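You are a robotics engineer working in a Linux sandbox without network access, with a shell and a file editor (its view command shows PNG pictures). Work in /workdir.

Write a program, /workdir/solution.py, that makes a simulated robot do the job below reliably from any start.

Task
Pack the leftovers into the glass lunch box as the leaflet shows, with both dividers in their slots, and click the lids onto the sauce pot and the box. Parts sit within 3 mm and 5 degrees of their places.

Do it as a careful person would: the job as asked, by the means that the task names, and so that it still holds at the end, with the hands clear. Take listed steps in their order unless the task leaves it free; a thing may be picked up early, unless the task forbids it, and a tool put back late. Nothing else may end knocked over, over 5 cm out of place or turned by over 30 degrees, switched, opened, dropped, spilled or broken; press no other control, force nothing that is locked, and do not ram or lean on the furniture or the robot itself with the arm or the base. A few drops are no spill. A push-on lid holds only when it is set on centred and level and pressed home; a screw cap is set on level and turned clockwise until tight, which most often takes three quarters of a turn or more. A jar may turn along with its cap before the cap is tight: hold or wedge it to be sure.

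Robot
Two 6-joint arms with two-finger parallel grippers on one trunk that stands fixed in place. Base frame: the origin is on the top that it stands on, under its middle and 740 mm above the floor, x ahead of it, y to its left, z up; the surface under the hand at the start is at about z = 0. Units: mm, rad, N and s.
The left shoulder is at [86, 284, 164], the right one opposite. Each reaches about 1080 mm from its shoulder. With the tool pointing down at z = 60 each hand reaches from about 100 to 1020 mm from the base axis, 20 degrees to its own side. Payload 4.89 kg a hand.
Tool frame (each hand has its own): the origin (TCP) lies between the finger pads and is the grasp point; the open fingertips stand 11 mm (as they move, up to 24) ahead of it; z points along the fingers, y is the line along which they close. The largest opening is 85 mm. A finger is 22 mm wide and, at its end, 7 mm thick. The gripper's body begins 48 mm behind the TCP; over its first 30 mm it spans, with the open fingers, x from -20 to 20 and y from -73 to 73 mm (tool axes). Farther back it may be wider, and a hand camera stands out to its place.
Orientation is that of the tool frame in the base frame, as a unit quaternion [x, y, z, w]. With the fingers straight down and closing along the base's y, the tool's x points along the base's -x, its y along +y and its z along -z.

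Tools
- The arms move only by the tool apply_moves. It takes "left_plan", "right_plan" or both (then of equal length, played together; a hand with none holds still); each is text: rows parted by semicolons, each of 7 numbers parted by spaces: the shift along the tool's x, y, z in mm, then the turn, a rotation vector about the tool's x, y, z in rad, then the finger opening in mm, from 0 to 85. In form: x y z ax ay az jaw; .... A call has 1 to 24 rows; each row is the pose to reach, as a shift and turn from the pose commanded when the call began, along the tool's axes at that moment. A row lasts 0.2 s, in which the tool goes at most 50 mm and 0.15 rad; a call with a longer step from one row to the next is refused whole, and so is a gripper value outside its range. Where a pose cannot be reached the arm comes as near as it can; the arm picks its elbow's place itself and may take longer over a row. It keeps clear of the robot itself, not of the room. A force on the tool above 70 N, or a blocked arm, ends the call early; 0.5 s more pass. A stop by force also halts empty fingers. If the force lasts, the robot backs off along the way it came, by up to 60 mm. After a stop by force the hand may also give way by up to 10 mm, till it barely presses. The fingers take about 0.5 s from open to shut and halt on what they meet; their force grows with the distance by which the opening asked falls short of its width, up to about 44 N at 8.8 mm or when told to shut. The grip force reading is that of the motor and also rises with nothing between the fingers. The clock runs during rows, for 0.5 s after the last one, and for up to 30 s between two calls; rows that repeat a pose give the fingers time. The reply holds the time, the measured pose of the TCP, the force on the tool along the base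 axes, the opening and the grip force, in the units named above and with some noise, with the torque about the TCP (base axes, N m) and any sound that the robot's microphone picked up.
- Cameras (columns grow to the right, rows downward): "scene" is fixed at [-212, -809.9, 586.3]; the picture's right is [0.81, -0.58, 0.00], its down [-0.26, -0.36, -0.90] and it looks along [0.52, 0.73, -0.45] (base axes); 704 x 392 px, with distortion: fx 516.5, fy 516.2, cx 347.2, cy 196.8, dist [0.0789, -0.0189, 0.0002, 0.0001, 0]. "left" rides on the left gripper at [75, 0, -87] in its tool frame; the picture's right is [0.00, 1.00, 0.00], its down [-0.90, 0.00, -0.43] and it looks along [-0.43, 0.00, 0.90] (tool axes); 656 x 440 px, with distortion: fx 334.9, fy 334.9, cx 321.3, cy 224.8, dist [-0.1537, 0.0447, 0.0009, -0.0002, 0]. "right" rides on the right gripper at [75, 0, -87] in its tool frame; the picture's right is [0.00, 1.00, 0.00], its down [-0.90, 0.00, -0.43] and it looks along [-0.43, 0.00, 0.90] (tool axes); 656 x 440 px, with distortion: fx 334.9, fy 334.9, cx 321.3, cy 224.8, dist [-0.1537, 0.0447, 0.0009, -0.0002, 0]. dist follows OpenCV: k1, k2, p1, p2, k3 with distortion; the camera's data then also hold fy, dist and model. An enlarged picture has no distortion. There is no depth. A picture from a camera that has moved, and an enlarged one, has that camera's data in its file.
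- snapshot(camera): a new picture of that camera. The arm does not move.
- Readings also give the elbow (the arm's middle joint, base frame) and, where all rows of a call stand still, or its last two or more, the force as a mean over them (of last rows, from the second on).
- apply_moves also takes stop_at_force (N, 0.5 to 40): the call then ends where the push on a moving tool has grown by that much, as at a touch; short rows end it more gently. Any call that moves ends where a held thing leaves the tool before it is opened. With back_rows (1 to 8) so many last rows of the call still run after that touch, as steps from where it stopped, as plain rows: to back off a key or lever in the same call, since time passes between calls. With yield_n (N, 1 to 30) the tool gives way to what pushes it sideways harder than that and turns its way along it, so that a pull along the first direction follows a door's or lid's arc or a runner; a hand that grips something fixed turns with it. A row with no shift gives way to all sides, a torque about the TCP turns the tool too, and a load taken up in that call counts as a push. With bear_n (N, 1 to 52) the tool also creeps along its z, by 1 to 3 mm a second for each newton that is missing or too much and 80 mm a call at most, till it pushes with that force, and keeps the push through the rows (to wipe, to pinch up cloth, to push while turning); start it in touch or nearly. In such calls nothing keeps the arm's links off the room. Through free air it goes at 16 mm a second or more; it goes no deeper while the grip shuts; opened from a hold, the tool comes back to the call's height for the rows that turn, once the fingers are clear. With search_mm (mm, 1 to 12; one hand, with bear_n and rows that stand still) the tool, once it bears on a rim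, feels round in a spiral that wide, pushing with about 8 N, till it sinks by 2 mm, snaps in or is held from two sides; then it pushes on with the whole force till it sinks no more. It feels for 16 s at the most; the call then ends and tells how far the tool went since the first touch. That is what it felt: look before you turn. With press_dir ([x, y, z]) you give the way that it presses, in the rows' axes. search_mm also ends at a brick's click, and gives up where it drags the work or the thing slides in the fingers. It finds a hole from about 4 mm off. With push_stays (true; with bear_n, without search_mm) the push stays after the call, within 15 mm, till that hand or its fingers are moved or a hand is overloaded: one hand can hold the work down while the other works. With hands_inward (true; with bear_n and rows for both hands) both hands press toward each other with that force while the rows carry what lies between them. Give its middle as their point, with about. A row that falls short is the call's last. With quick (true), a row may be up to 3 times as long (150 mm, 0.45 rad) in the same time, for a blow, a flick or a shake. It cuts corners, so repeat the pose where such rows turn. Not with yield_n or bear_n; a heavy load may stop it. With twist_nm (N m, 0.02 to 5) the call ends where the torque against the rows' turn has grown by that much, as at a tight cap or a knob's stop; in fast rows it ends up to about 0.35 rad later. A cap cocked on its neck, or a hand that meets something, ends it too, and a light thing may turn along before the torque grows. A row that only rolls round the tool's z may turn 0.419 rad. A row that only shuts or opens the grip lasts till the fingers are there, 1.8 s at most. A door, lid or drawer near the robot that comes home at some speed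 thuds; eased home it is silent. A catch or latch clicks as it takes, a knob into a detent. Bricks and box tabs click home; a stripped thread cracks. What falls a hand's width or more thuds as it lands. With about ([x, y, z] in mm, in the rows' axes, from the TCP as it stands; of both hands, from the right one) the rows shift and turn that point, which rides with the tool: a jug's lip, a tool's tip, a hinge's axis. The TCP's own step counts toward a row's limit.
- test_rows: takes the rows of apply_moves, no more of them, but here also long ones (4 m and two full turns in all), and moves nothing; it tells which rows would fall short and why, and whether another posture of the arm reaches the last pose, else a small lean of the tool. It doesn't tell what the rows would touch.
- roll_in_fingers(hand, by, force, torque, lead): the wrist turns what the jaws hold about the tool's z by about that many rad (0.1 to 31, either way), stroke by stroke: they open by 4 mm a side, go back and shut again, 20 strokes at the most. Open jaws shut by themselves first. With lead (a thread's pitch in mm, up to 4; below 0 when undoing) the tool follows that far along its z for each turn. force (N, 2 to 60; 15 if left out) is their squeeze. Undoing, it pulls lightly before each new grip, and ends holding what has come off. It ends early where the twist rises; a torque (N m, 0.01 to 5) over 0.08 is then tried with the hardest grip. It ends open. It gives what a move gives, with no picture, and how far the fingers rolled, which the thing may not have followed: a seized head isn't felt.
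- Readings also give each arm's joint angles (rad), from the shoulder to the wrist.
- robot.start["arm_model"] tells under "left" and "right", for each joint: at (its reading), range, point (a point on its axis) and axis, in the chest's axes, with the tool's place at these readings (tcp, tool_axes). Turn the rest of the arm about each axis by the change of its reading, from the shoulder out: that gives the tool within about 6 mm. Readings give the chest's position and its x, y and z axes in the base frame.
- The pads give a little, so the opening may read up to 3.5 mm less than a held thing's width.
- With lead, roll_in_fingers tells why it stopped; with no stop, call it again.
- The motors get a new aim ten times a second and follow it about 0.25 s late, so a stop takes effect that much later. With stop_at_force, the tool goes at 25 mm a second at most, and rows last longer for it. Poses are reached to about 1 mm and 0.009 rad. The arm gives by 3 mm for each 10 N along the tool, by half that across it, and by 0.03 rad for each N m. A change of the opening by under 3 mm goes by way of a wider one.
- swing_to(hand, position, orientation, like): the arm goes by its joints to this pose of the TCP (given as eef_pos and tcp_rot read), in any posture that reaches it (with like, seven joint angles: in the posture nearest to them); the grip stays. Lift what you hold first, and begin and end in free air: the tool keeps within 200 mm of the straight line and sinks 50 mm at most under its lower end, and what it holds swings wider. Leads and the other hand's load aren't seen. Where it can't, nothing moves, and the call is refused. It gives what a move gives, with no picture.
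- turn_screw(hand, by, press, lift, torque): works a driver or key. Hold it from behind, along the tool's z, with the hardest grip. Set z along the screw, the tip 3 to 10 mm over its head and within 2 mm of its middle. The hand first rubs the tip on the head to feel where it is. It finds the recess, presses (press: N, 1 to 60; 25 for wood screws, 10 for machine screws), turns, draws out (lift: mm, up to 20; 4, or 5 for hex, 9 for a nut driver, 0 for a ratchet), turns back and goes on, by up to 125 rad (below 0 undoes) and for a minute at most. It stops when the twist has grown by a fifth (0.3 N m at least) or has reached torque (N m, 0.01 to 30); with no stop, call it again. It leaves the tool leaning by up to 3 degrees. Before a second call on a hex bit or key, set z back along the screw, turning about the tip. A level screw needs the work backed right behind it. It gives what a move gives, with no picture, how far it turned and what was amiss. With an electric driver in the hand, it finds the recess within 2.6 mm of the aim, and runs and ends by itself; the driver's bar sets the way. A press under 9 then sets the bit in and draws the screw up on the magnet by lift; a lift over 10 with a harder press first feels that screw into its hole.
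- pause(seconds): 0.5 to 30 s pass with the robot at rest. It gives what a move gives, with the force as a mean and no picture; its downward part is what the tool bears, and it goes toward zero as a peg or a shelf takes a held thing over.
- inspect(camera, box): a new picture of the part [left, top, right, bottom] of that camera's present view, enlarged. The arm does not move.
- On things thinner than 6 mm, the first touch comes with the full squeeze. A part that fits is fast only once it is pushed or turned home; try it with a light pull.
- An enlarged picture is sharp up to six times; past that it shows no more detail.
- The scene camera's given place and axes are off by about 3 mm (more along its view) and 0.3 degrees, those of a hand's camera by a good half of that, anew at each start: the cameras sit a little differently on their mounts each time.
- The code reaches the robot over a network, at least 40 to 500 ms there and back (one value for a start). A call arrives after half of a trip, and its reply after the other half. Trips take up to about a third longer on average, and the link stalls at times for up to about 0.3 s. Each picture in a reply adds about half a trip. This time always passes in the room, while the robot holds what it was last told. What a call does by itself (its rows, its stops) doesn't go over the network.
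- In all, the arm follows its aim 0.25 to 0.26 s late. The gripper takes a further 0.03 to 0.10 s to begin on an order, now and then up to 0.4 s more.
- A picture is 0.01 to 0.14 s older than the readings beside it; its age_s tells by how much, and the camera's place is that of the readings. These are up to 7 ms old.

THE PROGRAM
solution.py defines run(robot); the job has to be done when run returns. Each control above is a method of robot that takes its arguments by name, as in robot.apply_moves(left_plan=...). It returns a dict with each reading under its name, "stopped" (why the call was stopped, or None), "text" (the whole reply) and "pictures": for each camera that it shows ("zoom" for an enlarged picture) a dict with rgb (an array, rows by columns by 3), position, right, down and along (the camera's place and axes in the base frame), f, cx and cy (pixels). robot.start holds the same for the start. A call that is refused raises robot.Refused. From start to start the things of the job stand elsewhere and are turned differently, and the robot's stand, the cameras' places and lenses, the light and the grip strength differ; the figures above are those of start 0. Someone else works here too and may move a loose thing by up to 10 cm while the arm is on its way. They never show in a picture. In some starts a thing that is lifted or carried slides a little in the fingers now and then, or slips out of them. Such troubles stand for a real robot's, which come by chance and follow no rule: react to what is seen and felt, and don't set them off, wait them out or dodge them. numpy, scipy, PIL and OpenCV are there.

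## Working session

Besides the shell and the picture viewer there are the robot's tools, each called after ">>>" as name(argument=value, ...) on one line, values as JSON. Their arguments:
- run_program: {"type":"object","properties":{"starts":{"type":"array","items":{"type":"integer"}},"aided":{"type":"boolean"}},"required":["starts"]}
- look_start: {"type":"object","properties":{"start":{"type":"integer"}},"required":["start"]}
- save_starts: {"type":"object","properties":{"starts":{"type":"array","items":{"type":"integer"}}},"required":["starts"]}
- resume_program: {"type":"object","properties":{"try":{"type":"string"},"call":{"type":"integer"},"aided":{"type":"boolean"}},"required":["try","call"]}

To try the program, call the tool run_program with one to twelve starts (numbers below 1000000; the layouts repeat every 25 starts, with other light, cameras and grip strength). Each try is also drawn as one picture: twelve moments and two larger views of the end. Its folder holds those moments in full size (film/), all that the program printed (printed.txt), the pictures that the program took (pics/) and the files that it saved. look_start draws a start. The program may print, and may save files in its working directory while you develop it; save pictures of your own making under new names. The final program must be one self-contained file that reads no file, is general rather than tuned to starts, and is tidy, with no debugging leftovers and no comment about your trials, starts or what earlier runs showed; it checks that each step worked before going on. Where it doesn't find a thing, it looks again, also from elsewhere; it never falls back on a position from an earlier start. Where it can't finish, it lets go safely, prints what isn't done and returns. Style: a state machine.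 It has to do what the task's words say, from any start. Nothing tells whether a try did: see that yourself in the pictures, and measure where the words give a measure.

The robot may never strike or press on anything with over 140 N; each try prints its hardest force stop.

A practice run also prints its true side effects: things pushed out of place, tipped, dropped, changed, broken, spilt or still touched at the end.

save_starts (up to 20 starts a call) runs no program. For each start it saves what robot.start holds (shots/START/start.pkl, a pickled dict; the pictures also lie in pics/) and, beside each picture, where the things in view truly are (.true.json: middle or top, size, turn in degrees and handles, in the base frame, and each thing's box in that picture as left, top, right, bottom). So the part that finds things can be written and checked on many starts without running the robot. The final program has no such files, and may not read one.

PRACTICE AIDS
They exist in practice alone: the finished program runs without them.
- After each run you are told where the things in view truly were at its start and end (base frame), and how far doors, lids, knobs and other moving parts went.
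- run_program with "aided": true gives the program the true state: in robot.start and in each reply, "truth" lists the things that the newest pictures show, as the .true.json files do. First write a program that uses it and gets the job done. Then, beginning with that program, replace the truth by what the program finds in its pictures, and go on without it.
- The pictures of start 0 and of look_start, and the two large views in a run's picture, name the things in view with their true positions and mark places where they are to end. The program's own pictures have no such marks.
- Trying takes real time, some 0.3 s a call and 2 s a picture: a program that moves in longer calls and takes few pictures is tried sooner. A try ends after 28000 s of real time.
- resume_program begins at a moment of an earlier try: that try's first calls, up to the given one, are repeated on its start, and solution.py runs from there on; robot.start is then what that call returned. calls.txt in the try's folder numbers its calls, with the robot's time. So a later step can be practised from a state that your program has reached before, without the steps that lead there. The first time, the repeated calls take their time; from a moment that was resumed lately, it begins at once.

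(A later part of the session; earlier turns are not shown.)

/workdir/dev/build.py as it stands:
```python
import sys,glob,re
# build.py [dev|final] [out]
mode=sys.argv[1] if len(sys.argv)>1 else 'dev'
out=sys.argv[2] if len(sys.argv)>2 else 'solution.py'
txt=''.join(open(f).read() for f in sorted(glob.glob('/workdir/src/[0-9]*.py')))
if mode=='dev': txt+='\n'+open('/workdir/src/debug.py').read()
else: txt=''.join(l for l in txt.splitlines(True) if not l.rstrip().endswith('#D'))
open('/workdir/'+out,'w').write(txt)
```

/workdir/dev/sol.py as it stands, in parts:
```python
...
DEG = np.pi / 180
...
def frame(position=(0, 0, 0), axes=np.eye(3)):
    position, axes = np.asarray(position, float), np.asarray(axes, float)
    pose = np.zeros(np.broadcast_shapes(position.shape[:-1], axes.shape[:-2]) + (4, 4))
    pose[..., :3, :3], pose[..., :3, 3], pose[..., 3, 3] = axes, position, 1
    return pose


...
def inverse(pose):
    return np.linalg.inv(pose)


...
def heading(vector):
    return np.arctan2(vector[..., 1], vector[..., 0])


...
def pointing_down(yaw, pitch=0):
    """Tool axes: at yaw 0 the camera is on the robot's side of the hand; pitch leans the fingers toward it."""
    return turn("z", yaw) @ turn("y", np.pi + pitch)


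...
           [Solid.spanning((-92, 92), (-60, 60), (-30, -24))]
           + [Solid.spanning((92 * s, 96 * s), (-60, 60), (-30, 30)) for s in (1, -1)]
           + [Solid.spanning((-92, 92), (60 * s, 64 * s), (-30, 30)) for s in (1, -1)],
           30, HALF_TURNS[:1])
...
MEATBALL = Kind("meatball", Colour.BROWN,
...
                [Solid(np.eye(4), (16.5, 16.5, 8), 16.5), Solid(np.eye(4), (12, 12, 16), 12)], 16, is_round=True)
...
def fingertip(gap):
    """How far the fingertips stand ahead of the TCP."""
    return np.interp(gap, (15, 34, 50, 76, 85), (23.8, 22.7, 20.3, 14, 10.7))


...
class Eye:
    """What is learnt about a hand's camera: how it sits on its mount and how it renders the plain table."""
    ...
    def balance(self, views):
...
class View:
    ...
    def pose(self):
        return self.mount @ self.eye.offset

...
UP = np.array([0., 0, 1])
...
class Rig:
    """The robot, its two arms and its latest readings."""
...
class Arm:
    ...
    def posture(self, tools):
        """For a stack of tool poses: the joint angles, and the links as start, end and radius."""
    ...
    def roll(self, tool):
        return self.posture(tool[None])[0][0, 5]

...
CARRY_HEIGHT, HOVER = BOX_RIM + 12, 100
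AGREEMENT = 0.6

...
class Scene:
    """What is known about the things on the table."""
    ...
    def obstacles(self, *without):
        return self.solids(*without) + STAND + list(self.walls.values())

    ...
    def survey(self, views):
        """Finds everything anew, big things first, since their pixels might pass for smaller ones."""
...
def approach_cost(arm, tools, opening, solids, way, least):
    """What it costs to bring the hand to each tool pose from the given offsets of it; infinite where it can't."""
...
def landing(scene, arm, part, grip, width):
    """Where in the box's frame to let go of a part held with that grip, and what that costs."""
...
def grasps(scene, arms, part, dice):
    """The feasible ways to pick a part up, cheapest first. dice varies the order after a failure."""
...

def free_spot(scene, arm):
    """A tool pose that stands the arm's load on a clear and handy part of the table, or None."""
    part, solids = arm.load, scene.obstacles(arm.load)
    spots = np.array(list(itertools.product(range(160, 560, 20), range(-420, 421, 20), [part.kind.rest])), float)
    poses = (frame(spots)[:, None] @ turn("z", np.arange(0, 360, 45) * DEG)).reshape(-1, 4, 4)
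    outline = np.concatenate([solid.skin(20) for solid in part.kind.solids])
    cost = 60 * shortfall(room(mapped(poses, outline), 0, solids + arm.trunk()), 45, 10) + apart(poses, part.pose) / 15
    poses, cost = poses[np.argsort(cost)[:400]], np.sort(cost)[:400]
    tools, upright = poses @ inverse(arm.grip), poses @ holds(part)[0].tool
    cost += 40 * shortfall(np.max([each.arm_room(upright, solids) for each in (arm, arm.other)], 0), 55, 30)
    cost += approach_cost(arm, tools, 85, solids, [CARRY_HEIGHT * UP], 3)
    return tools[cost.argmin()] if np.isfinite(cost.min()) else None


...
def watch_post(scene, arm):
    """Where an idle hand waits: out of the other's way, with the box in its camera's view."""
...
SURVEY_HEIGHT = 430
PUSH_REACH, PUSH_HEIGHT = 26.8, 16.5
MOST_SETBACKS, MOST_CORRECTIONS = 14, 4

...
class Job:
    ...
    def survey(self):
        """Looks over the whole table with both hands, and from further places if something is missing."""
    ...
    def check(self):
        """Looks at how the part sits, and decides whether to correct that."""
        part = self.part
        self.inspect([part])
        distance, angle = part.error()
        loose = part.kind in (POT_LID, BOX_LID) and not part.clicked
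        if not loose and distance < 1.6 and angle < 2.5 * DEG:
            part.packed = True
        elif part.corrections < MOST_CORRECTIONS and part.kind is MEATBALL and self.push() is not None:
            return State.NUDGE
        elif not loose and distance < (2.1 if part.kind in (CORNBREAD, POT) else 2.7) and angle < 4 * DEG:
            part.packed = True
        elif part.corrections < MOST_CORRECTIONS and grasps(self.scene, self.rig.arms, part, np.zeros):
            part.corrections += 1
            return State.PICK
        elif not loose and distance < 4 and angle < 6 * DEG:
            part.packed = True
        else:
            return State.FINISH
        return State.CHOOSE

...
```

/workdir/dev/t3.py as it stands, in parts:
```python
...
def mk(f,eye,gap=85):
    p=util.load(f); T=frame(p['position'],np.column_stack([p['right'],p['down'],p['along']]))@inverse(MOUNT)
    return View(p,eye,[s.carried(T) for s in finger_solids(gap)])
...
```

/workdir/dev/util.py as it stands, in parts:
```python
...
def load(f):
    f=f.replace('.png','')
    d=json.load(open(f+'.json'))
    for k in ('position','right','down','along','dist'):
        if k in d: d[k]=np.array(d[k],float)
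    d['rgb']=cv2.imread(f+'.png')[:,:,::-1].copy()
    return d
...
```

```bash
cd /workdir && python3 - <<'E'
f='src/4_scene.py'; s=open(f).read()
s=s.replace('''def free_spot(''','''def outward_push(scene, arm, part):
    """Tool poses before and after the shut fingers' back pushes a meatball out to its place, or None."""
    way, outward = (part.place - part.seat)[:3, 3], np.sign(part.place[1, 3])
    if outward * way[1] < 1:
        return None
    for limit in np.array([16, 10, 5, 0]) * DEG:
        slant = np.clip(np.arctan2(way[0], outward * way[1]), -limit, limit)
        along = np.array([np.sin(slant), outward * np.cos(slant), 0])
        touch = (*part.seat[:2, 3], PUSH_HEIGHT + fingertip(0) - BOX.rest) - PUSH_REACH * along
        axes = pointing_down(heading(along) + np.array([90, -90]) * DEG)
        starts, ends = (scene.box.pose @ frame(touch + distance * along) @ axes for distance in (-3, way @ along))
        cost = sum(approach_cost(arm, tools, 0, scene.obstacles(part), [55 * UP], 0) for tools in (starts, ends))
        cost += 5 * np.abs(arm.posture(starts)[0][:, 5] - arm.roll(arm.tool))
        if np.isfinite(cost.min()):
            return starts[cost.argmin()], ends[cost.argmin()]
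    return None


def free_spot(''')
s=s.replace("AGREEMENT = 0.6","PUSH_REACH, PUSH_HEIGHT = 26.8, 16.5\nAGREEMENT = 0.6")
open(f,'w').write(s)
f='src/5_job.py'; s=open(f).read()
s=s.replace("PUSH_REACH, PUSH_HEIGHT = 26.8, 16.5\n","").replace("part.kind is MEATBALL and self.push() is not None","outward_push(self.scene, self.arm, part)").replace("self.push()","outward_push(self.scene, self.arm, self.part)")
open(f,'w').write(s)
E
python3 dev/build.py dev && python3 dev/build.py dev dev/sol.py && cat > dev/t11.py <<'E'
from rep import *
import t3
for st in (0,2,3,4,5,6,7,8,9,10,11,12):
    class R: start=pickle.load(open(f'shots/{st}/start.pkl','rb'))
    rig=Rig(R); d=f'runs/012_start{st}'; t0=time.time()
    fs=sorted(f for f in glob.glob(d+'/pics/*.png') if '/000' not in f)[:8]
    eyes=[Eye(),Eye()]; views=[t3.mk(f,eyes[i//4]) for i,f in enumerate(fs)]
    eyes[0].balance(views[:4]); eyes[1].balance(views[4:]); S.LEVEL=0
    sc=Scene(); sc.survey(views); out=[]
    for a in rig.arms:
        T=watch_post(sc,a); rig.reading[a.name+'_eef_pos']=T[:3,3]; rig.reading[a.name+'_tcp_rot']=Rotation.from_matrix(T[:3,:3]).as_quat(); a.watching=True; out.append(str(T[:2,3]))
    for p in sc.parts:
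        g=grasps(sc,rig.arms,p,np.zeros)
        if not g: out.append(f'{p.kind.name} NONE {p.pose[:2,3].round()}')
        else:
            g=g[0]; L,c=landing(sc,g.arm,p,inverse(g.hold.tool),g.hold.width)
            out.append(f'{p.kind.name[:5]} {g.arm.name[0]} c{g.cost:.0f} h{g.hold.cost:.0f} L{c:.0f}'+(f' d{L[2,3]-p.place[2,3]:.0f} a{heading(L[:3,0])/DEG:.0f}' if p.kind is MEATBALL else ''))
        p.seat=p.place; p.packed=True; p.pose=sc.box.pose@p.seat
    print(st,round(time.time()-t0),' | '.join(out))
E
python3 dev/t11.py
```

```text
0 35 [340. 340.] | [ 400. -380.] | divid l c26 h0 L0 | divid l c24 h0 L0 | meatb l c46 h0 L19 d8 a0 | meatb l c203 h150 L12 d1 a0 | meatb l c182 h45 Linf d0 a42 | cornb l c180 h45 Linf | sauce r c20 h0 L0 | pot l r c24 h0 L0 | box l r c26 h0 L0
2 38 [400. 240.] | [ 400. -440.] | divid l c26 h0 L0 | divid l c25 h0 L0 | meatb l c44 h0 L19 d8 a0 | meatb l c140 h45 L40 d4 a0 | meatb l c191 h45 Linf d0 a42 | cornb l c27 h0 L0 | sauce r c22 h0 L0 | pot l l c28 h0 L0 | box l r c44 h22 L0
3 45 [400. 440.] | [ 400. -300.] | divid l c24 h0 L0 | divid l c23 h0 L0 | meatb l c46 h0 L19 d8 a0 | meatb l c45 h0 L19 d8 a0 | meatb l c55 h0 L32 d4 a-132 | cornb l c28 h0 L0 | sauce r c19 h0 L0 | pot l r c27 h0 L0 | box l r c29 h0 L0
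4 46 [400. 240.] | [ 400. -440.] | divid r c31 h0 L0 | divid r c33 h0 L0 | meatb l c44 h0 L19 d8 a0 | meatb l c108 h22 L22 d11 a180 | meatb l c56 h0 L32 d4 a48 | cornb r c83 h0 L0 | sauce r c20 h0 L0 | pot l l c28 h0 L0 | box l r c22 h0 L0
5 41 [400. 420.] | [ 400. -320.] | divid l c21 h0 L0 | divid l c74 h22 L0 | meatb l c39 h0 L19 d8 a0 | meatb l c47 h0 L19 d8 a0 | meatb l c89 h0 L32 d4 a-132 | cornb l c23 h0 L0 | sauce r c26 h0 L0 | pot l l c22 h0 L0 | box l r c22 h0 L0
6 47 [400. 320.] | [ 400. -400.] | divid r c33 h0 L0 | divid r c34 h0 L0 | meatb l c45 h0 L19 d8 a180 | meatb r c80 h0 L19 d8 a0 | meatb l c78 h0 L32 d4 a48 | cornb l c208 h65 Linf | sauce r c27 h0 L0 | pot l l c28 h0 L0 | box l r c23 h0 L0
7 55 [400. 340.] | [ 400. -360.] | divid r c33 h0 L0 | divid l c47 h22 L0 | meatb l c44 h0 L19 d8 a0 | meatb l c47 h0 L19 d8 a0 | meatb l c58 h0 L32 d4 a48 | cornb l c224 h88 Linf | sauce r c20 h0 L0 | pot l r c23 h0 L0 | box l r c22 h0 L0
8 40 [400. 360.] | [ 400. -380.] | divid l c23 h0 L0 | divid l c24 h0 L0 | meatb l c44 h0 L19 d8 a0 | meatb l c62 h22 L22 d11 a0 | meatb l c87 h22 L48 d9 a-42 | cornb l c29 h0 L0 | sauce r c24 h0 L0 | pot l l c25 h0 L0 | box l l c61 h0 L0
9 51 [400. 280.] | [ 400. -440.] | divid l c28 h0 L0 | divid l c27 h0 L0 | meatb l c44 h0 L19 d8 a0 | meatb l c73 h22 L22 d11 a0 | meatb l c109 h22 L48 d9 a-138 | cornb l c192 h45 Linf | sauce l c24 h0 L0 | pot l r c24 h0 L0 | box l r c35 h0 L0
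10 60 [400. 360.] | [ 400. -380.] | divid l c23 h0 L0 | divid l c22 h0 L0 | meatb r c60 h0 L19 d8 a0 | meatb l c45 h0 L19 d8 a0 | meatb l c56 h0 L32 d4 a132 | cornb l c31 h0 L0 | sauce r c23 h0 L0 | pot l r c26 h0 L0 | box l r c24 h0 L0
11 38 [400. 360.] | [ 400. -380.] | divid l c91 h45 L0 | divid l c32 h0 L0 | meatb l c41 h0 L19 d8 a0 | meatb l c43 h0 L19 d8 a0 | meatb l c59 h0 L32 d4 a-48 | cornb l c49 h0 L0 | sauce l c23 h0 L0 | pot l r c25 h0 L0 | box l r c23 h0 L0
12 45 [400. 260.] | [ 400. -440.] | divid l c28 h0 L0 | divid l c30 h0 L0 | meatb l c46 h0 L19 d8 a0 | meatb l c40 h0 L19 d8 a0 | meatb l c59 h0 L32 d4 a48 | cornb l c35 h0 L0 | sauce r c24 h0 L0 | pot l l c22 h0 L0 | box l r c24 h0 L0
```

```bash
cd /workdir; wc -l src/*.py; cat src/1_geometry.py
```

```text
  290 src/1_geometry.py
  354 src/2_vision.py
  270 src/3_motion.py
   25 src/4_job.py
  266 src/4_scene.py
  383 src/5_job.py
   44 src/debug.py
 1632 total
"""Packs the leftovers into the glass lunch box as the leaflet shows, and clicks both lids on.

Lengths are in mm, angles in rad, forces in N. A pose is a 4 x 4 matrix, in the base frame unless said otherwise.
"""
import collections
import enum
import functools
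import itertools
import re

import cv2
import numpy as np
from scipy import ndimage
from scipy.optimize import least_squares
from scipy.spatial import ConvexHull
from scipy.spatial.transform import Rotation

DEG = np.pi / 180


class Trouble(Exception):
    """A step did not go as planned."""


# ---------------------------------------------------------------------------------------------- frames

def frame(position=(0, 0, 0), axes=np.eye(3)):
    position, axes = np.asarray(position, float), np.asarray(axes, float)
    pose = np.zeros(np.broadcast_shapes(position.shape[:-1], axes.shape[:-2]) + (4, 4))
    pose[..., :3, :3], pose[..., :3, 3], pose[..., 3, 3] = axes, position, 1
    return pose


def shift(x=0, y=0, z=0):
    return frame((x, y, z))


def turn(axis, angle):
    return frame(axes=Rotation.from_euler(axis, angle).as_matrix())


def twist(change):
    """The pose made of a shift and a rotation vector."""
    return frame(change[..., :3], Rotation.from_rotvec(change[..., 3:]).as_matrix())


def untwist(pose):
    return np.concatenate([pose[..., :3, 3], Rotation.from_matrix(pose[..., :3, :3]).as_rotvec()], -1)


def inverse(pose):
    return np.linalg.inv(pose)


def mapped(pose, points):
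    """Points carried by one pose or by each of a stack of poses."""
    return np.asarray(points, float) @ np.swapaxes(pose[..., :3, :3], -1, -2) + pose[..., None, :3, 3]


def displaced(pose, change, axes=np.eye(3)):
    """The pose shifted, and turned about its own origin, along the given axes."""
    spin = Rotation.from_rotvec(change[..., 3:] @ axes.T).as_matrix()
    return frame(pose[..., :3, 3] + change[..., :3] @ axes.T, spin @ pose[..., :3, :3])


def length(vectors):
    return np.sqrt(np.sum(np.square(vectors), axis=-1))


def unit(vectors):
    return vectors / np.maximum(length(vectors), 1e-9)[..., None]


def apart(first, second):
    return length(first[..., :3, 3] - second[..., :3, 3])


def heading(vector):
    return np.arctan2(vector[..., 1], vector[..., 0])


def tilt(pose):
    return np.arccos(np.clip(pose[2, 2], -1, 1))


def level(pose, height):
    """The pose set upright at the given height."""
    return shift(*pose[:2, 3], height) @ turn("z", heading(pose[:3, 1]) - 90 * DEG)


def pointing_down(yaw, pitch=0):
    """Tool axes: at yaw 0 the camera is on the robot's side of the hand; pitch leans the fingers toward it."""
    return turn("z", yaw) @ turn("y", np.pi + pitch)


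class Solid:
    """A block with rounded upright edges, given by its pose and half sizes."""

    def __init__(self, pose, half, rounding=0):
        self.pose, self.half, self.rounding = pose, np.asarray(half, float), rounding

    @classmethod
    def spanning(cls, x, y, z, rounding=0):
        ends = np.array([x, y, z], float)
        return cls(frame(ends.mean(1)), np.ptp(ends, axis=1) / 2, rounding)

    @classmethod
    def bar(cls, start, end, half_x, half_y, rounding=0):
        start, end = np.asarray(start, float), np.asarray(end, float)
        along = unit(end - start)
        across = unit(np.cross(along, (1, 1e-3, 0)))
        axes = np.column_stack([np.cross(across, along), across, along])
        return cls(frame((start + end) / 2, axes), (half_x, half_y, length(end - start) / 2), rounding)

    def carried(self, pose):
        return Solid(pose @ self.pose, self.half, self.rounding)

    def local(self, points):
        return (points - self.pose[:3, 3]) @ self.pose[:3, :3]

    def distance(self, points):
        """Signed distance of the points from the surface."""
        beyond = np.abs(self.local(points)) - self.half
        flat = beyond[..., :2] + self.rounding
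        side = length(np.maximum(flat, 0)) + np.minimum(flat.max(-1), 0) - self.rounding
        end = beyond[..., 2]
        return np.hypot(np.maximum(side, 0), np.maximum(end, 0)) + np.minimum(np.maximum(side, end), 0)

    def hides(self, eye, points, margin):
        """Whether the block lies between the eye and each point."""
        start = self.local(eye)
        way = self.local(points) - start + 1e-9
        first, second = (-self.half - margin - start) / way, (self.half + margin - start) / way
        enter, leave = np.minimum(first, second).max(-1), np.maximum(first, second).min(-1)
        return (enter < leave) & (enter < 1) & (enter > 0)

    def skin(self, spacing):
        """Points on the surface."""
        ticks = [np.linspace(-half, half, int(np.ceil(2 * half / spacing)) + 1) for half in self.half]
        points = np.array(list(itertools.product(*ticks)))
        points = points[np.isclose(np.abs(points), self.half).any(1)]
        core = np.clip(points[:, :2], self.rounding - self.half[:2], self.half[:2] - self.rounding)
        out = points[:, :2] - core
        points[:, :2] = core + unit(out) * np.minimum(length(out), self.rounding)[:, None]
        return mapped(self.pose, points)


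# ---------------------------------------------------------------------------------------------- things

class Colour(enum.IntEnum):
    PLAIN, OTHER, GLASS, TEAL, RED, YELLOW, BROWN, WOOD = range(8)


def rings(*levels):
    """Corner points of level rounded rectangles, each given as half length, half width, corner radius, height."""
    points = []
    for half_x, half_y, radius, z in levels:
        for quarter, signs in enumerate([(1, 1), (-1, 1), (-1, -1), (1, -1)]):
            middle = np.multiply(signs, (half_x - radius, half_y - radius))
            for angle in (quarter + np.linspace(0, 1, 9 if radius > 5 else 4)) * np.pi / 2:
                points.append([*(middle + radius * np.array([np.cos(angle), np.sin(angle)])), z])
    return np.array(points)[np.unique(np.round(points, 3), axis=0, return_index=True)[1]]


def discs(*levels):
    return rings(*[(radius, radius, radius, z) for radius, z in levels])


def slab(half_x, half_y, radius, heights, bevels):
    """Corner points of a block with rounded edges; heights and bevels are those of its bottom and top."""
    steps = [(bevel * (1 - np.cos(angle)), height + way * bevel * (1 - np.sin(angle)))
             for height, bevel, way in zip(heights, bevels, (1, -1)) for angle in np.linspace(0, np.pi / 2, 4)]
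    return rings(*[(half_x - inset, half_y - inset, radius - inset, z) for inset, z in steps])


class Kind:
    """Looks and bulk of a sort of thing, in a frame at its middle.

    hulls are its coloured convex parts, seen only through the window if it has one; solids are what it fills;
    rest is the height of its middle over what it stands on; twins are the turns that leave it unchanged, and
    a round kind is also unchanged by any turn about its z axis.
    """

    def __init__(self, name, colour, hulls, solids, rest, twins=(), is_round=False, window=None):
        self.name, self.colour, self.hulls, self.solids, self.rest = name, colour, hulls, solids, rest
        self.is_round, self.window = is_round, window
        self.twins = turn("z", np.arange(0, 360, 10) * DEG) if is_round else np.stack([np.eye(4), *twins])
        self.radius = max(length(solid.skin(50)[:, :2]).max() for solid in solids)

    def patches(self):
        """Evenly spread points on the coloured surface, and their normals scaled by the area they stand for."""
        shells = [ConvexHull(hull) for hull in self.hulls]
        corners = np.concatenate([shell.points[shell.simplices] for shell in shells])
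        normals = np.concatenate([shell.equations[:, :3] for shell in shells])
        areas = length(np.cross(corners[:, 1] - corners[:, 0], corners[:, 2] - corners[:, 0])) / 2
        dice = np.random.default_rng(0)
        faces = dice.choice(len(areas), 4000, p=areas / areas.sum())
        points = np.einsum("nk,nkd->nd", dice.dirichlet(np.ones(3), len(faces)), corners[faces])
        features = np.hstack([points, normals[faces] * self.radius / 4])
        chosen, gaps, owner = [], np.full(len(faces), np.inf), np.zeros(len(faces), int)
        for index in range(160):
            chosen.append(gaps.argmax())
            new_gaps = length(features - features[chosen[-1]])
            owner[new_gaps < gaps], gaps = index, np.minimum(gaps, new_gaps)
        middles = np.array([points[owner == index].mean(0) for index in range(len(chosen))])
        return middles, normals[faces[chosen]] * (np.bincount(owner) * areas.sum() / len(faces))[:, None]


HALF_TURNS = [turn(axis, np.pi) for axis in "zxy"]
SHEET = shift(x=-96) @ turn("y", -62 * DEG)
BOX_FLOOR, BOX_RIM, PLATE_WELL, RACK_SLOT = 6, 60, 5, 24

BOX = Kind("lunch box", Colour.GLASS, [slab(96, 64, 12, (-30, 30), (5, 1.8))],
           [Solid.spanning((-92, 92), (-60, 60), (-30, -24))]
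           + [Solid.spanning((92 * s, 96 * s), (-60, 60), (-30, 30)) for s in (1, -1)]
           + [Solid.spanning((-92, 92), (60 * s, 64 * s), (-30, 30)) for s in (1, -1)],
           30, HALF_TURNS[:1])
BOX_LID = Kind("box lid", Colour.TEAL, [slab(100, 68, 15.5, (-20.5, -6.5), (3, 2.3))],
               [Solid.spanning((-100, 100), (-68, 68), (-20.5, -6.5), 15),
                Solid.spanning((-42, 42), (-7, 7), (-6.5, 20.5))], 20.5, HALF_TURNS[:1])
DIVIDER = Kind("divider", Colour.TEAL, [slab(2, 58.8, 1.2, (-24.5, 24.5), (1.2, 1.2))],
               [Solid(np.eye(4), (2, 59, 24.5))], 24.5, HALF_TURNS)
CORNBREAD = Kind("cornbread", Colour.YELLOW, [slab(20, 38, 4, (-17, 17), (4, 4))],
                 [Solid(np.eye(4), (20, 38, 17))], 17, HALF_TURNS)
MEATBALL = Kind("meatball", Colour.BROWN,
                [discs(*[(16.5 * np.cos(a), 15.7 * np.sin(a)) for a in np.linspace(-80, 80, 9) * DEG])],
                [Solid(np.eye(4), (16.5, 16.5, 8), 16.5), Solid(np.eye(4), (12, 12, 16), 12)], 16, is_round=True)
POT = Kind("sauce pot", Colour.RED, [discs((20.3, 12), (20.3, 12.2))], [Solid(np.eye(4), (22, 22, 18), 22)], 18,
           is_round=True, window=discs((20.2, 18.2)))
POT_LID = Kind("pot lid", Colour.RED, [slab(25, 25, 25, (-5.5, 5.5), (0.8, 0.8))],
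               [Solid(np.eye(4), (25, 25, 5.5), 25)], 5.5, is_round=True)
BLOCK = Kind("drying block", Colour.WOOD, [rings((45, 35, 2, -12), (45, 35, 2, -6), (33, 35, 2, 10))],
             [Solid.spanning((-45, 45), (-35, 35), (-12, -6))]
             + [Solid.spanning((15 * s, 33 * s), (-35, 35), (-6, 12)) for s in (1, -1)], 12, HALF_TURNS[:1])
FULL_BLOCK = Kind("drying block with both dividers", Colour.TEAL,
                  [DIVIDER.hulls[0] + (RACK_SLOT * s, 0, 18.5) for s in (1, -1)], BLOCK.solids, 12)
PLATE = Kind("plate", Colour.PLAIN, [],
             [Solid.spanning((-90, 90), (-90, 90), (-9.5, -4.5), 90)]
             + [Solid(turn("z", a) @ shift(x=96), (9, 13, 9.5)) for a in np.arange(0, 360, 15) * DEG], 9.5)
LEAFLET = Kind("leaflet", Colour.TEAL,
               [mapped(SHEET @ shift(up, left), rings((high, wide, 4, 0), (high, wide, 4, 0.2)))
                for up, left, high, wide in [(50, 135, 22, 32), (59, 0, 29, 44), (48, -136, 35, 50)]],
               [Solid(SHEET @ shift(150, 0, -2), (152, 212, 3)),
                Solid.bar((45, 0, 265), (96, 0, 0), 3, 212)], 0)


class Thing:
    """One thing on the table, with its pose as last seen, or None while it has to be looked for."""

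    def __init__(self, kind):
        self.kind, self.pose = kind, None
        self.fallen = False

    def solids(self):
        return [] if self.pose is None else [solid.carried(self.pose) for solid in self.kind.solids]


# ---------------------------------------------------------------------------------------------- the hand's shape

CAMERA = shift(75, 0, -87) @ turn("y", -0.443) @ turn("z", 90 * DEG)


def fingertip(gap):
    """How far the fingertips stand ahead of the TCP."""
    return np.interp(gap, (15, 34, 50, 76, 85), (23.8, 22.7, 20.3, 14, 10.7))


def finger_solids(gap):
    tip, inner = fingertip(gap), gap / 2
    knee = (0, np.interp(gap, (0, 85), (55, 63)), np.interp(gap, (0, 85), (-62, -86)))
    finger = [Solid.spanning((-11, 11), (inner, inner + 7), (tip - 38, tip)),
              Solid.spanning((-7, 7), (inner + 7, inner + 13), (tip - 38, tip - 6.5)),
              Solid.spanning((-7, 7), (inner + 7, inner + 22), (tip - 45, tip - 40)),
              Solid.bar((0, inner + 24, tip - 45), knee, 13, 7),
              Solid.bar((0, inner + 8, tip - 42), (0, 13, -77), 19.5, 6)]
    return finger + [solid.carried(HALF_TURNS[0]) for solid in finger]


def hand_solids(gap):
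    return finger_solids(gap) + [Solid.spanning((-38, 38), (-42, 42), (-142, -66), 25),
                                 Solid.spanning((-62, -30), (-20, 20), (-142, -95)),
                                 Solid.spanning((35, 105), (-25, 25), (-125, -80))]


@functools.lru_cache(maxsize=None)
def hand_skin(gap):
    return np.concatenate([solid.skin(5.5 if solid.pose[2, 3] > -35 else 16) for solid in hand_solids(gap)])
```

```bash
cd /workdir; cat src/2_vision.py
```

```text
# ---------------------------------------------------------------------------------------------- seeing

TABLE_X, TABLE_Y = np.arange(-30, 720, 5), np.arange(-555, 720, 5)
HUES = {Colour.GLASS: (135, 205, 0.042), Colour.TEAL: (150, 188, 0.2), Colour.RED: (-25, 13, 0.1),
        Colour.BROWN: (13, 40, 0.17), Colour.WOOD: (40, 78, 0.2), Colour.YELLOW: (45, 78, 0.48)}
TINTS = {Colour.GLASS: (-1, 0.6, 0.4), Colour.TEAL: (-1, 0.6, 0.4), Colour.RED: (1, -0.6, -0.4),
         Colour.YELLOW: (0.7, 0.3, -1), Colour.BROWN: (1, -0.4, -0.6)}
ROUGHNESS = {MEATBALL: 1.0, CORNBREAD: 0.5}


class Eye:
    """What is learnt about a hand's camera: how it sits on its mount and how it renders the plain table."""

    def __init__(self):
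        self.offset, self.cast = np.eye(4), np.ones(3, np.float32)

    def balance(self, views):
        spots = np.array(list(itertools.product(range(150, 500, 8), range(-400, 400, 8), [0])), float)
        samples = np.concatenate([view.sample(view.rgb, spots)[view.sample(view.clear, spots) > 0] for view in views])
        shades = np.log((samples + 4) / (samples[:, 1:2] + 4))
        middle = np.median(shades, axis=0)
        for reach in (0.06, 0.04, 0.04):
            middle = np.median(shades[length(shades - middle) < reach], axis=0)
        self.cast = np.exp(middle).astype(np.float32)


class View:
    """One picture freed of its lens distortion. screens are the parts of the robot that may hide things in it."""

    def __init__(self, picture, eye, screens):
        self.eye, self.screens, self.focal = eye, screens, picture["f"]
        axes = np.column_stack([picture["right"], picture["down"], picture["along"]])
        self.mount = frame(picture["position"], Rotation.from_matrix(axes).as_matrix())
        border = np.array([48, 32]) * ("dist" in picture)
        column, row = picture["cx"] - 0.5, picture["cy"] - 0.5
        self.centre = (column, row) + border
        lens = np.array([[self.focal, 0, column], [0, picture.get("fy", self.focal), row], [0, 0, 1]])
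        ideal = np.array([[self.focal, 0, self.centre[0]], [0, self.focal, self.centre[1]], [0, 0, 1]])
        raw = np.asarray(picture["rgb"], np.float32)
        size = tuple(int(side) for side in raw.shape[1::-1] + 2 * border)
        warp = cv2.initUndistortRectifyMap(lens, np.asarray(picture.get("dist", np.zeros(5)), float), None, ideal,
                                           size, cv2.CV_32FC1)
        self.rgb = cv2.GaussianBlur(cv2.remap(raw, *warp, cv2.INTER_LINEAR), (0, 0), 0.7)
        inside = cv2.remap(np.ones(raw.shape[:2], np.uint8), *warp, cv2.INTER_NEAREST)
        self.clear = cv2.erode(inside, np.ones((7, 7), np.uint8), borderValue=0)
        for solid in screens:
            self.blank(self.clear, solid.skin(60), 6)
        self.unclaimed = self.clear.copy()

    @property
    def pose(self):
        return self.mount @ self.eye.offset

    def depth(self, points):
        return (points - self.pose[:3, 3]) @ self.pose[:3, 2]

    def project(self, points):
        seen = (points - self.pose[:3, 3]) @ self.pose[:3, :3]
        return self.centre + self.focal * seen[..., :2] / np.maximum(seen[..., 2:], 1)

    def sample(self, image, points):
        """The image's pixels at points in the room; the border's pixels for points out of view."""
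        pixels = np.clip(self.project(points) + 0.5, 0, np.array(image.shape[1::-1]) - 1).astype(int)
        return image[pixels[..., 1], pixels[..., 0]]

    def blank(self, mask, points, margin):
        points = points[self.depth(points) > 20]
        if len(points) > 2:
            outline = cv2.convexHull(np.round(self.project(points)).astype(np.int32))
            cv2.fillConvexPoly(mask, outline, 0)
            cv2.polylines(mask, [outline], True, 0, 2 * margin)

    def claim(self, thing):
        """Marks the pixels of a thing as explained, so that nothing else is found in them."""
        parts = [thing.kind.solids[0].skin(60)] if thing.kind is LEAFLET else thing.kind.hulls
        for part in parts:
            self.blank(self.unclaimed, mapped(thing.pose, part), 2)

    def colours(self):
        """Each pixel's colour, told by its hue, which glare leaves as it is."""
        rgb = self.rgb / self.eye.cast
        rgb = np.where(np.ptp(rgb, axis=2, keepdims=True) < 16, cv2.blur(rgb, (3, 3)), rgb)
        hue = (np.arctan2(rgb[..., 1] - rgb[..., 2], rgb[..., 0] - rgb[..., 1]) / DEG + 90) % 360 - 90
        value = rgb.max(2)
        strength = np.ptp(rgb, axis=2) / (value + 8)
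        colours = np.full(hue.shape, Colour.PLAIN, np.uint8)
        colours[(value < 0.3 * np.percentile(value[self.clear > 0], 80)) | (strength > 0.2)] = Colour.OTHER
        for colour, (lowest, highest, least) in HUES.items():
            colours[(hue > lowest) & (hue <= highest) & (strength > least)] = colour
        return colours

    def evidence(self, colour):
        """Per pixel: 1 for that colour, -1 for background, near 0 for what might hide it."""
        weights = np.full(len(Colour), -0.1, np.float32)
        weights[[Colour.PLAIN, Colour.GLASS]] = -1
        weights[colour] = 1
        return cv2.blur(weights[self.colours], (3, 3)) * self.unclaimed


def silhouettes(view, kind, pose):
    """The convex outlines that bound a thing's colour in a view: corner pixels, corners in the room, side normals."""
    outlines = []
    for part in [kind.hulls[0]] + ([] if kind.window is None else [kind.window]):
        points = mapped(pose, part)
        pixels = view.project(points)
        order = cv2.convexHull(pixels.astype(np.float32), returnPoints=False)[:, 0]
        sides = np.roll(pixels[order], -1, axis=0) - pixels[order]
        outlines.append((pixels[order], points[order], unit(sides[:, ::-1] * (1, -1))))
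    return outlines


def beyond(outlines, pixels):
    """How many pixels each point lies outside the outlines."""
    return np.max([(pixels @ normals.T - np.sum(corners * normals, 1)).max(1) for corners, _, normals in outlines], 0)


class Trace:
    """The edge points of a thing that a view shows within reach of where a pose puts them."""

    def __init__(self, view, kind, pose, reach, screens):
        self.view, self.kind, self.pixels, self.expected = view, kind, np.zeros((0, 2)), 0
        self.scale = view.depth(pose[:3, 3]) / view.focal
        if view.depth(mapped(pose, kind.hulls[0])).min() < 20:
            return
        outlines = silhouettes(view, kind, pose)
        points, normals = (np.concatenate(part) for part in zip(*map(self.stations, outlines)))
        keep = (view.sample(view.clear, points) > 0) & (beyond(outlines, view.project(points)) < 0.2)
        for solid in [*view.screens, *screens]:
            keep &= ~solid.hides(view.pose[:3, 3], points, 0.5)
        if keep.any():
            self.scan(view.project(points[keep]), normals[keep], min(max(reach / self.scale, 2.5), 80))

    @staticmethod
    def stations(outline):
        corners, points, normals = outline
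        ends = np.concatenate([[0], np.cumsum(length(np.roll(corners, -1, axis=0) - corners))])
        count = int(np.clip(ends[-1] / 3, 24, 160))
        place = np.interp((np.arange(count) + 0.5) / count * ends[-1], ends, np.arange(len(ends)))
        side = np.minimum(place.astype(int), len(corners) - 1)
        return points[side] + (np.roll(points, -1, axis=0) - points)[side] * (place - side)[:, None], normals[side]

    def scan(self, starts, normals, reach):
        view, colour = self.view, self.kind.colour
        steps = np.arange(-round(2 * reach) - 8, round(2 * reach) + 9) / 2
        lines = (starts[:, None] + normals[:, None] * steps[:, None]).astype(np.float32)
        aside = normals[:, None, ::-1].astype(np.float32) * np.float32((1, -1))

        def along(image):
            image = image.astype(np.float32)
            return np.mean([cv2.remap(image, lines + k * aside, None, cv2.INTER_LINEAR) for k in (-1, 0, 1)], 0)

        rgb = along(view.rgb) / view.eye.cast
        tint = rgb @ TINTS[colour]
        strength = ndimage.uniform_filter1d(tint / (rgb.max(2) + 8), 3)
        cool = (Colour.GLASS, Colour.TEAL)
        member = along(np.isin(view.colours, cool if colour in cool else colour))
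        inner = ndimage.maximum_filter1d(strength * (member > 0.6), 9, origin=4)
        outer = ndimage.minimum_filter1d(strength, 9, origin=-4)
        slope = -ndimage.gaussian_filter1d(strength, 1.2, order=1)
        peak = (slope >= np.roll(slope, 1, 1)) & (slope > np.roll(slope, -1, 1)) & (np.abs(steps) <= reach)
        ends = (inner - outer > (0.035 if colour is Colour.GLASS else 0.08)) & (outer < 0.6 * inner)
        merit = slope * (peak & ends & (along(view.clear) > 0.99)) * np.exp(-0.5 * (steps / reach) ** 2)
        rows = np.flatnonzero(merit.max(1) > 0)
        best = merit[rows].argmax(1)
        across = tint[rows[:, None], best[:, None] + np.arange(-3, 6)]
        filled = (across - across[:, -1:]) / np.maximum(across[:, :1] - across[:, -1:], 1)
        offsets = steps[best] - 1.9 + np.clip(filled, 0, 1).sum(1) / 2
        self.pixels = starts[rows] + normals[rows] * offsets[:, None]
        runs_on = along(view.colours == colour)[:, np.abs(steps) <= 3].min(1) > 0.3
        runs_on[rows] = False
        self.expected = np.count_nonzero(~runs_on)

    def misfit(self, pose):
        """Distances of the edge points from the outline, in units of their usual scatter."""
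        if not len(self.pixels):
            return np.zeros(0)
        scatter = np.hypot(0.4, ROUGHNESS.get(self.kind, 0.25) / self.scale)
        return beyond(silhouettes(self.view, self.kind, pose), self.pixels) / scatter


def tempered(misfit):
    """Residuals whose squares sum to a loss that ignores outliers and does not count neighbours as independent."""
    return np.sign(misfit) * np.sqrt(np.log1p(misfit ** 2 / 4))


def refine(kind, guess, views, doubt, screens=(), axes=np.eye(3), reach=10):
    """Fits a thing's outline to the views. doubt holds the spreads of its shifts and turns along the axes.

    Returns the pose and the share of the visible outline that agrees with it, or None if too little is visible.
    """
    doubt = np.asarray(doubt, float)
    basis = np.diag(doubt)[doubt > 0]
    change = np.zeros(len(basis))

    def pose_at(values):
        return displaced(guess, values @ basis, axes)

    for span in (reach, reach / 2, 2.5, 2):
        traces = [Trace(view, kind, pose_at(change), span + ROUGHNESS.get(kind, 0), screens) for view in views]
        if sum(trace.expected for trace in traces) < 16:
            return guess, None

        def residuals(values):
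            pose = pose_at(values)
            return np.concatenate([values, *(tempered(trace.misfit(pose)) for trace in traces)])

        change = least_squares(residuals, change, method="lm", max_nfev=100, xtol=1e-4, ftol=1e-4).x
    agreeing = sum(np.count_nonzero(np.abs(trace.misfit(pose_at(change))) < 2.5) for trace in traces)
    return pose_at(change), agreeing / sum(trace.expected for trace in traces)


class Search:
    """Looks all over the table for the pose in which a kind of thing covers most of its colour in the views."""

    def __init__(self, kind, views):
        self.kind, self.views = kind, views
        self.maps = [view.evidence(kind.colour) for view in views]
        self.dice = np.random.default_rng(0)

    def cover(self, poses):
        """For each pose, the areas of its silhouettes that fall on its colour and on background."""
        points, normals = self.kind.patches
        points, normals = mapped(poses, points), normals @ np.swapaxes(poses[:, :3, :3], 1, 2)
        hit, miss = np.zeros((2, len(poses)))
        for view, evidence in zip(self.views, self.maps):
            if view.sample(view.clear, points[::8, ::8]).any():
                depth = np.maximum(view.depth(points), 20)
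                facing = np.abs(np.einsum("nmd,nmd->nm", normals, points - view.pose[:3, 3]))
                votes = view.sample(evidence, points) * facing / depth ** 3 * depth.mean() ** 2 / 2
                hit, miss = hit + np.maximum(votes, 0).sum(1), miss - np.minimum(votes, 0).sum(1)
        return hit, miss

    def seeds(self, count=5):
        """The places where the views agree best on the colour."""
        points, normals = self.kind.patches
        middle = points.mean(0)
        grid = np.stack(np.meshgrid(TABLE_X, TABLE_Y, [self.kind.rest + middle[2]], indexing="ij"), -1)[:, :, 0]
        votes = sum(np.maximum(view.sample(evidence, grid), -0.2) for view, evidence in zip(self.views, self.maps))
        votes = ndimage.gaussian_filter(np.maximum(votes, 0), np.sqrt(length(normals).sum()) / 40)
        peaks = np.argwhere((votes == ndimage.maximum_filter(votes, 7)) & (votes > 0.1))
        peaks = sorted(map(tuple, peaks), key=lambda peak: -votes[peak])[:count]
        return [frame(grid[peak] - middle) for peak in peaks]

    def anneal(self, poses, spread, rounds):
        spread = np.asarray(spread, float)
        for _ in range(rounds):
            hit, miss = self.cover(poses)
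            elite = poses[np.argsort(miss - hit)[:16]]
            spread = spread * 0.08 ** (1 / rounds)
            offspring = displaced(np.repeat(elite, 8, axis=0), self.dice.normal(size=(8 * len(elite), 6)) * spread)
            poses = np.concatenate([elite, offspring])
        return poses[0]

    def scattered(self, pose, spread, count):
        return displaced(pose, self.dice.uniform(-1, 1, (count, 6)) * spread)

    def candidates(self, any_way_up):
        size = self.kind.radius
        for seed in self.seeds():
            if self.kind is LEAFLET:
                yield self.anneal(self.scattered(seed, (25, 180, 0, 0, 0, 0.2), 600), (10, 15, 0, 0, 0, 0.06), 8)
                continue
            rise = 3 * (self.kind in (MEATBALL, CORNBREAD))
            lean = [np.eye(4)] + any_way_up * [turn("y", 90 * DEG)]
            for stance in lean:
                lowest = min(mapped(stance, solid.skin(50))[:, 2].min() for solid in self.kind.solids)
                start = shift(*seed[:2, 3], BOX_FLOOR * (self.kind is DIVIDER and stance is lean[0]) - lowest) @ stance
                yield self.anneal(self.scattered(start, (size / 4, size / 4, 0, 0, 0, np.pi), 400),
                                  (size / 6, size / 6, rise, 0, 0, 0.2), 8)
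            if any_way_up:
                poses = self.scattered(shift(z=15) @ seed, (size / 2, size / 2, 35, 0, 0, 0), 2000)
                poses[:, :3, :3] = Rotation.random(len(poses), self.dice).as_matrix()
                yield self.anneal(poses, (size / 5, size / 5, size / 4, 0.3, 0.3, 0.3), 20)

    def best(self, any_way_up=False):
        """The most convincing poses, best first."""
        typical = length(self.kind.patches[1]).sum() / 4
        rated = []
        for pose in self.candidates(any_way_up):
            (hit,), (miss,) = self.cover(pose[None])
            if hit > 0.5 * typical and hit > 2 * miss:
                rated.append((hit - miss, pose))
            log('   cand', self.kind.name, pose[:3, 3].round(), round(hit / typical, 2), round(miss / typical, 2), level=2)  #D
        rated.sort(key=lambda entry: -entry[0])
        return [pose for merit, pose in rated if merit > 0.8 * rated[0][0]]


def table_map(view, image, height, xs, ys):
    """An image of a view laid onto a level plane, with the mask of where that is valid."""
    grid = np.stack(np.meshgrid(xs, ys, [height], indexing="ij"), -1)[:, :, 0]
    pixels = view.project(grid).astype(np.float32)
    valid = cv2.erode(view.sample(view.unclaimed, grid), np.ones((5, 5), np.uint8))
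    return cv2.remap(image, pixels, None, cv2.INTER_LINEAR), valid


def find_plate(views):
    """The plate is as pale as the table, so it is found by the circle of its rim."""
    xs, ys = np.arange(-60, 760, 2.), np.arange(-600, 760, 2.)
    around = np.stack(np.meshgrid(*[np.arange(-112, 113, 2.)] * 2, indexing="ij"), -1)
    rim = np.exp(-0.5 * ((length(around) - 105) / 1.5) ** 2)
    rim = rim / rim.sum() * np.exp(2j * heading(around))
    edges, seen = 0, 0
    for view in views:
        shade, valid = table_map(view, np.log(view.rgb[..., 1] + 4), 2 * PLATE.rest, xs, ys)
        slope = np.gradient(shade, axis=0) + 1j * np.gradient(shade, axis=1)
        edges, seen = edges + valid * slope ** 2 / (np.abs(slope) ** 2 + 0.02 ** 2), seen + valid
    edges = edges / np.maximum(seen, 2)
    votes = cv2.filter2D(edges.real, -1, rim.real) + cv2.filter2D(edges.imag, -1, rim.imag)
    row, column = np.unravel_index(votes.argmax(), votes.shape)
    log('   plate', votes.max().round(2), level=2)  #D
    return shift(xs[row], ys[column], PLATE.rest) if votes.max() > 0.3 else None


def find_wall(views, facing, extent):
    """The wall behind the table's edge in a direction, found by the dark seam along that edge."""
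    outward, sideways = np.arange(480, 900, 2.), np.arange(*extent, 4.)
    best, wall = 0.01, None
    for yaw in facing + np.arange(-6, 6.1, 0.5) * DEG:
        grid = mapped(turn("z", yaw), np.stack(np.meshgrid(outward, sideways, [0], indexing="ij"), -1)[:, :, 0])
        fall, seen = 0, 0
        for view in views:
            shade = np.log(view.sample(view.rgb[..., 2], grid) + 4)
            valid = cv2.erode(view.sample(view.unclaimed, grid), np.ones((7, 1), np.uint8))
            fall = fall + (valid * np.clip(-ndimage.gaussian_filter1d(shade, 1, axis=0, order=1), -0.04, 0.04)).sum(1)
            seen = seen + valid.sum(1)
        fall = fall / np.maximum(seen, 100)
        if fall.max() > best:
            best, wall = fall.max(), turn("z", yaw) @ shift(outward[fall.argmax()])
    log('   wall', round(best, 3), wall is not None and (length(wall[:3, 3]), heading(wall[:3, 0]) / DEG), level=2)  #D
    return None if wall is None else Solid(wall @ shift(200), (200, 2000, 2000))


def calibrate(eyes, box_pose, views, screens):
    """Finds how the cameras sit on their mounts, and where the box is, from views of it from several sides."""
    spread = np.array([1.4, 1.4, 2.8, 0.0025, 0.0025, 0.0025])
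    values = np.zeros(3 + 6 * len(eyes))

    def adopt(values):
        for eye, error in zip(eyes, values[3:].reshape(-1, 6)):
            eye.offset = twist(error * spread)
        return displaced(box_pose, np.array([5 * values[0], 5 * values[1], 0, 0, 0, 0.05 * values[2]]))

    for reach in (8, 3, 2):
        traces = [Trace(view, BOX, adopt(values), reach, screens) for view in views]

        def residuals(values):
            pose = adopt(values)
            return np.concatenate([values, *(tempered(trace.misfit(pose)) for trace in traces)])

        values = least_squares(residuals, values, method="lm", max_nfev=200, xtol=1e-4, ftol=1e-5).x
    return adopt(values)
```

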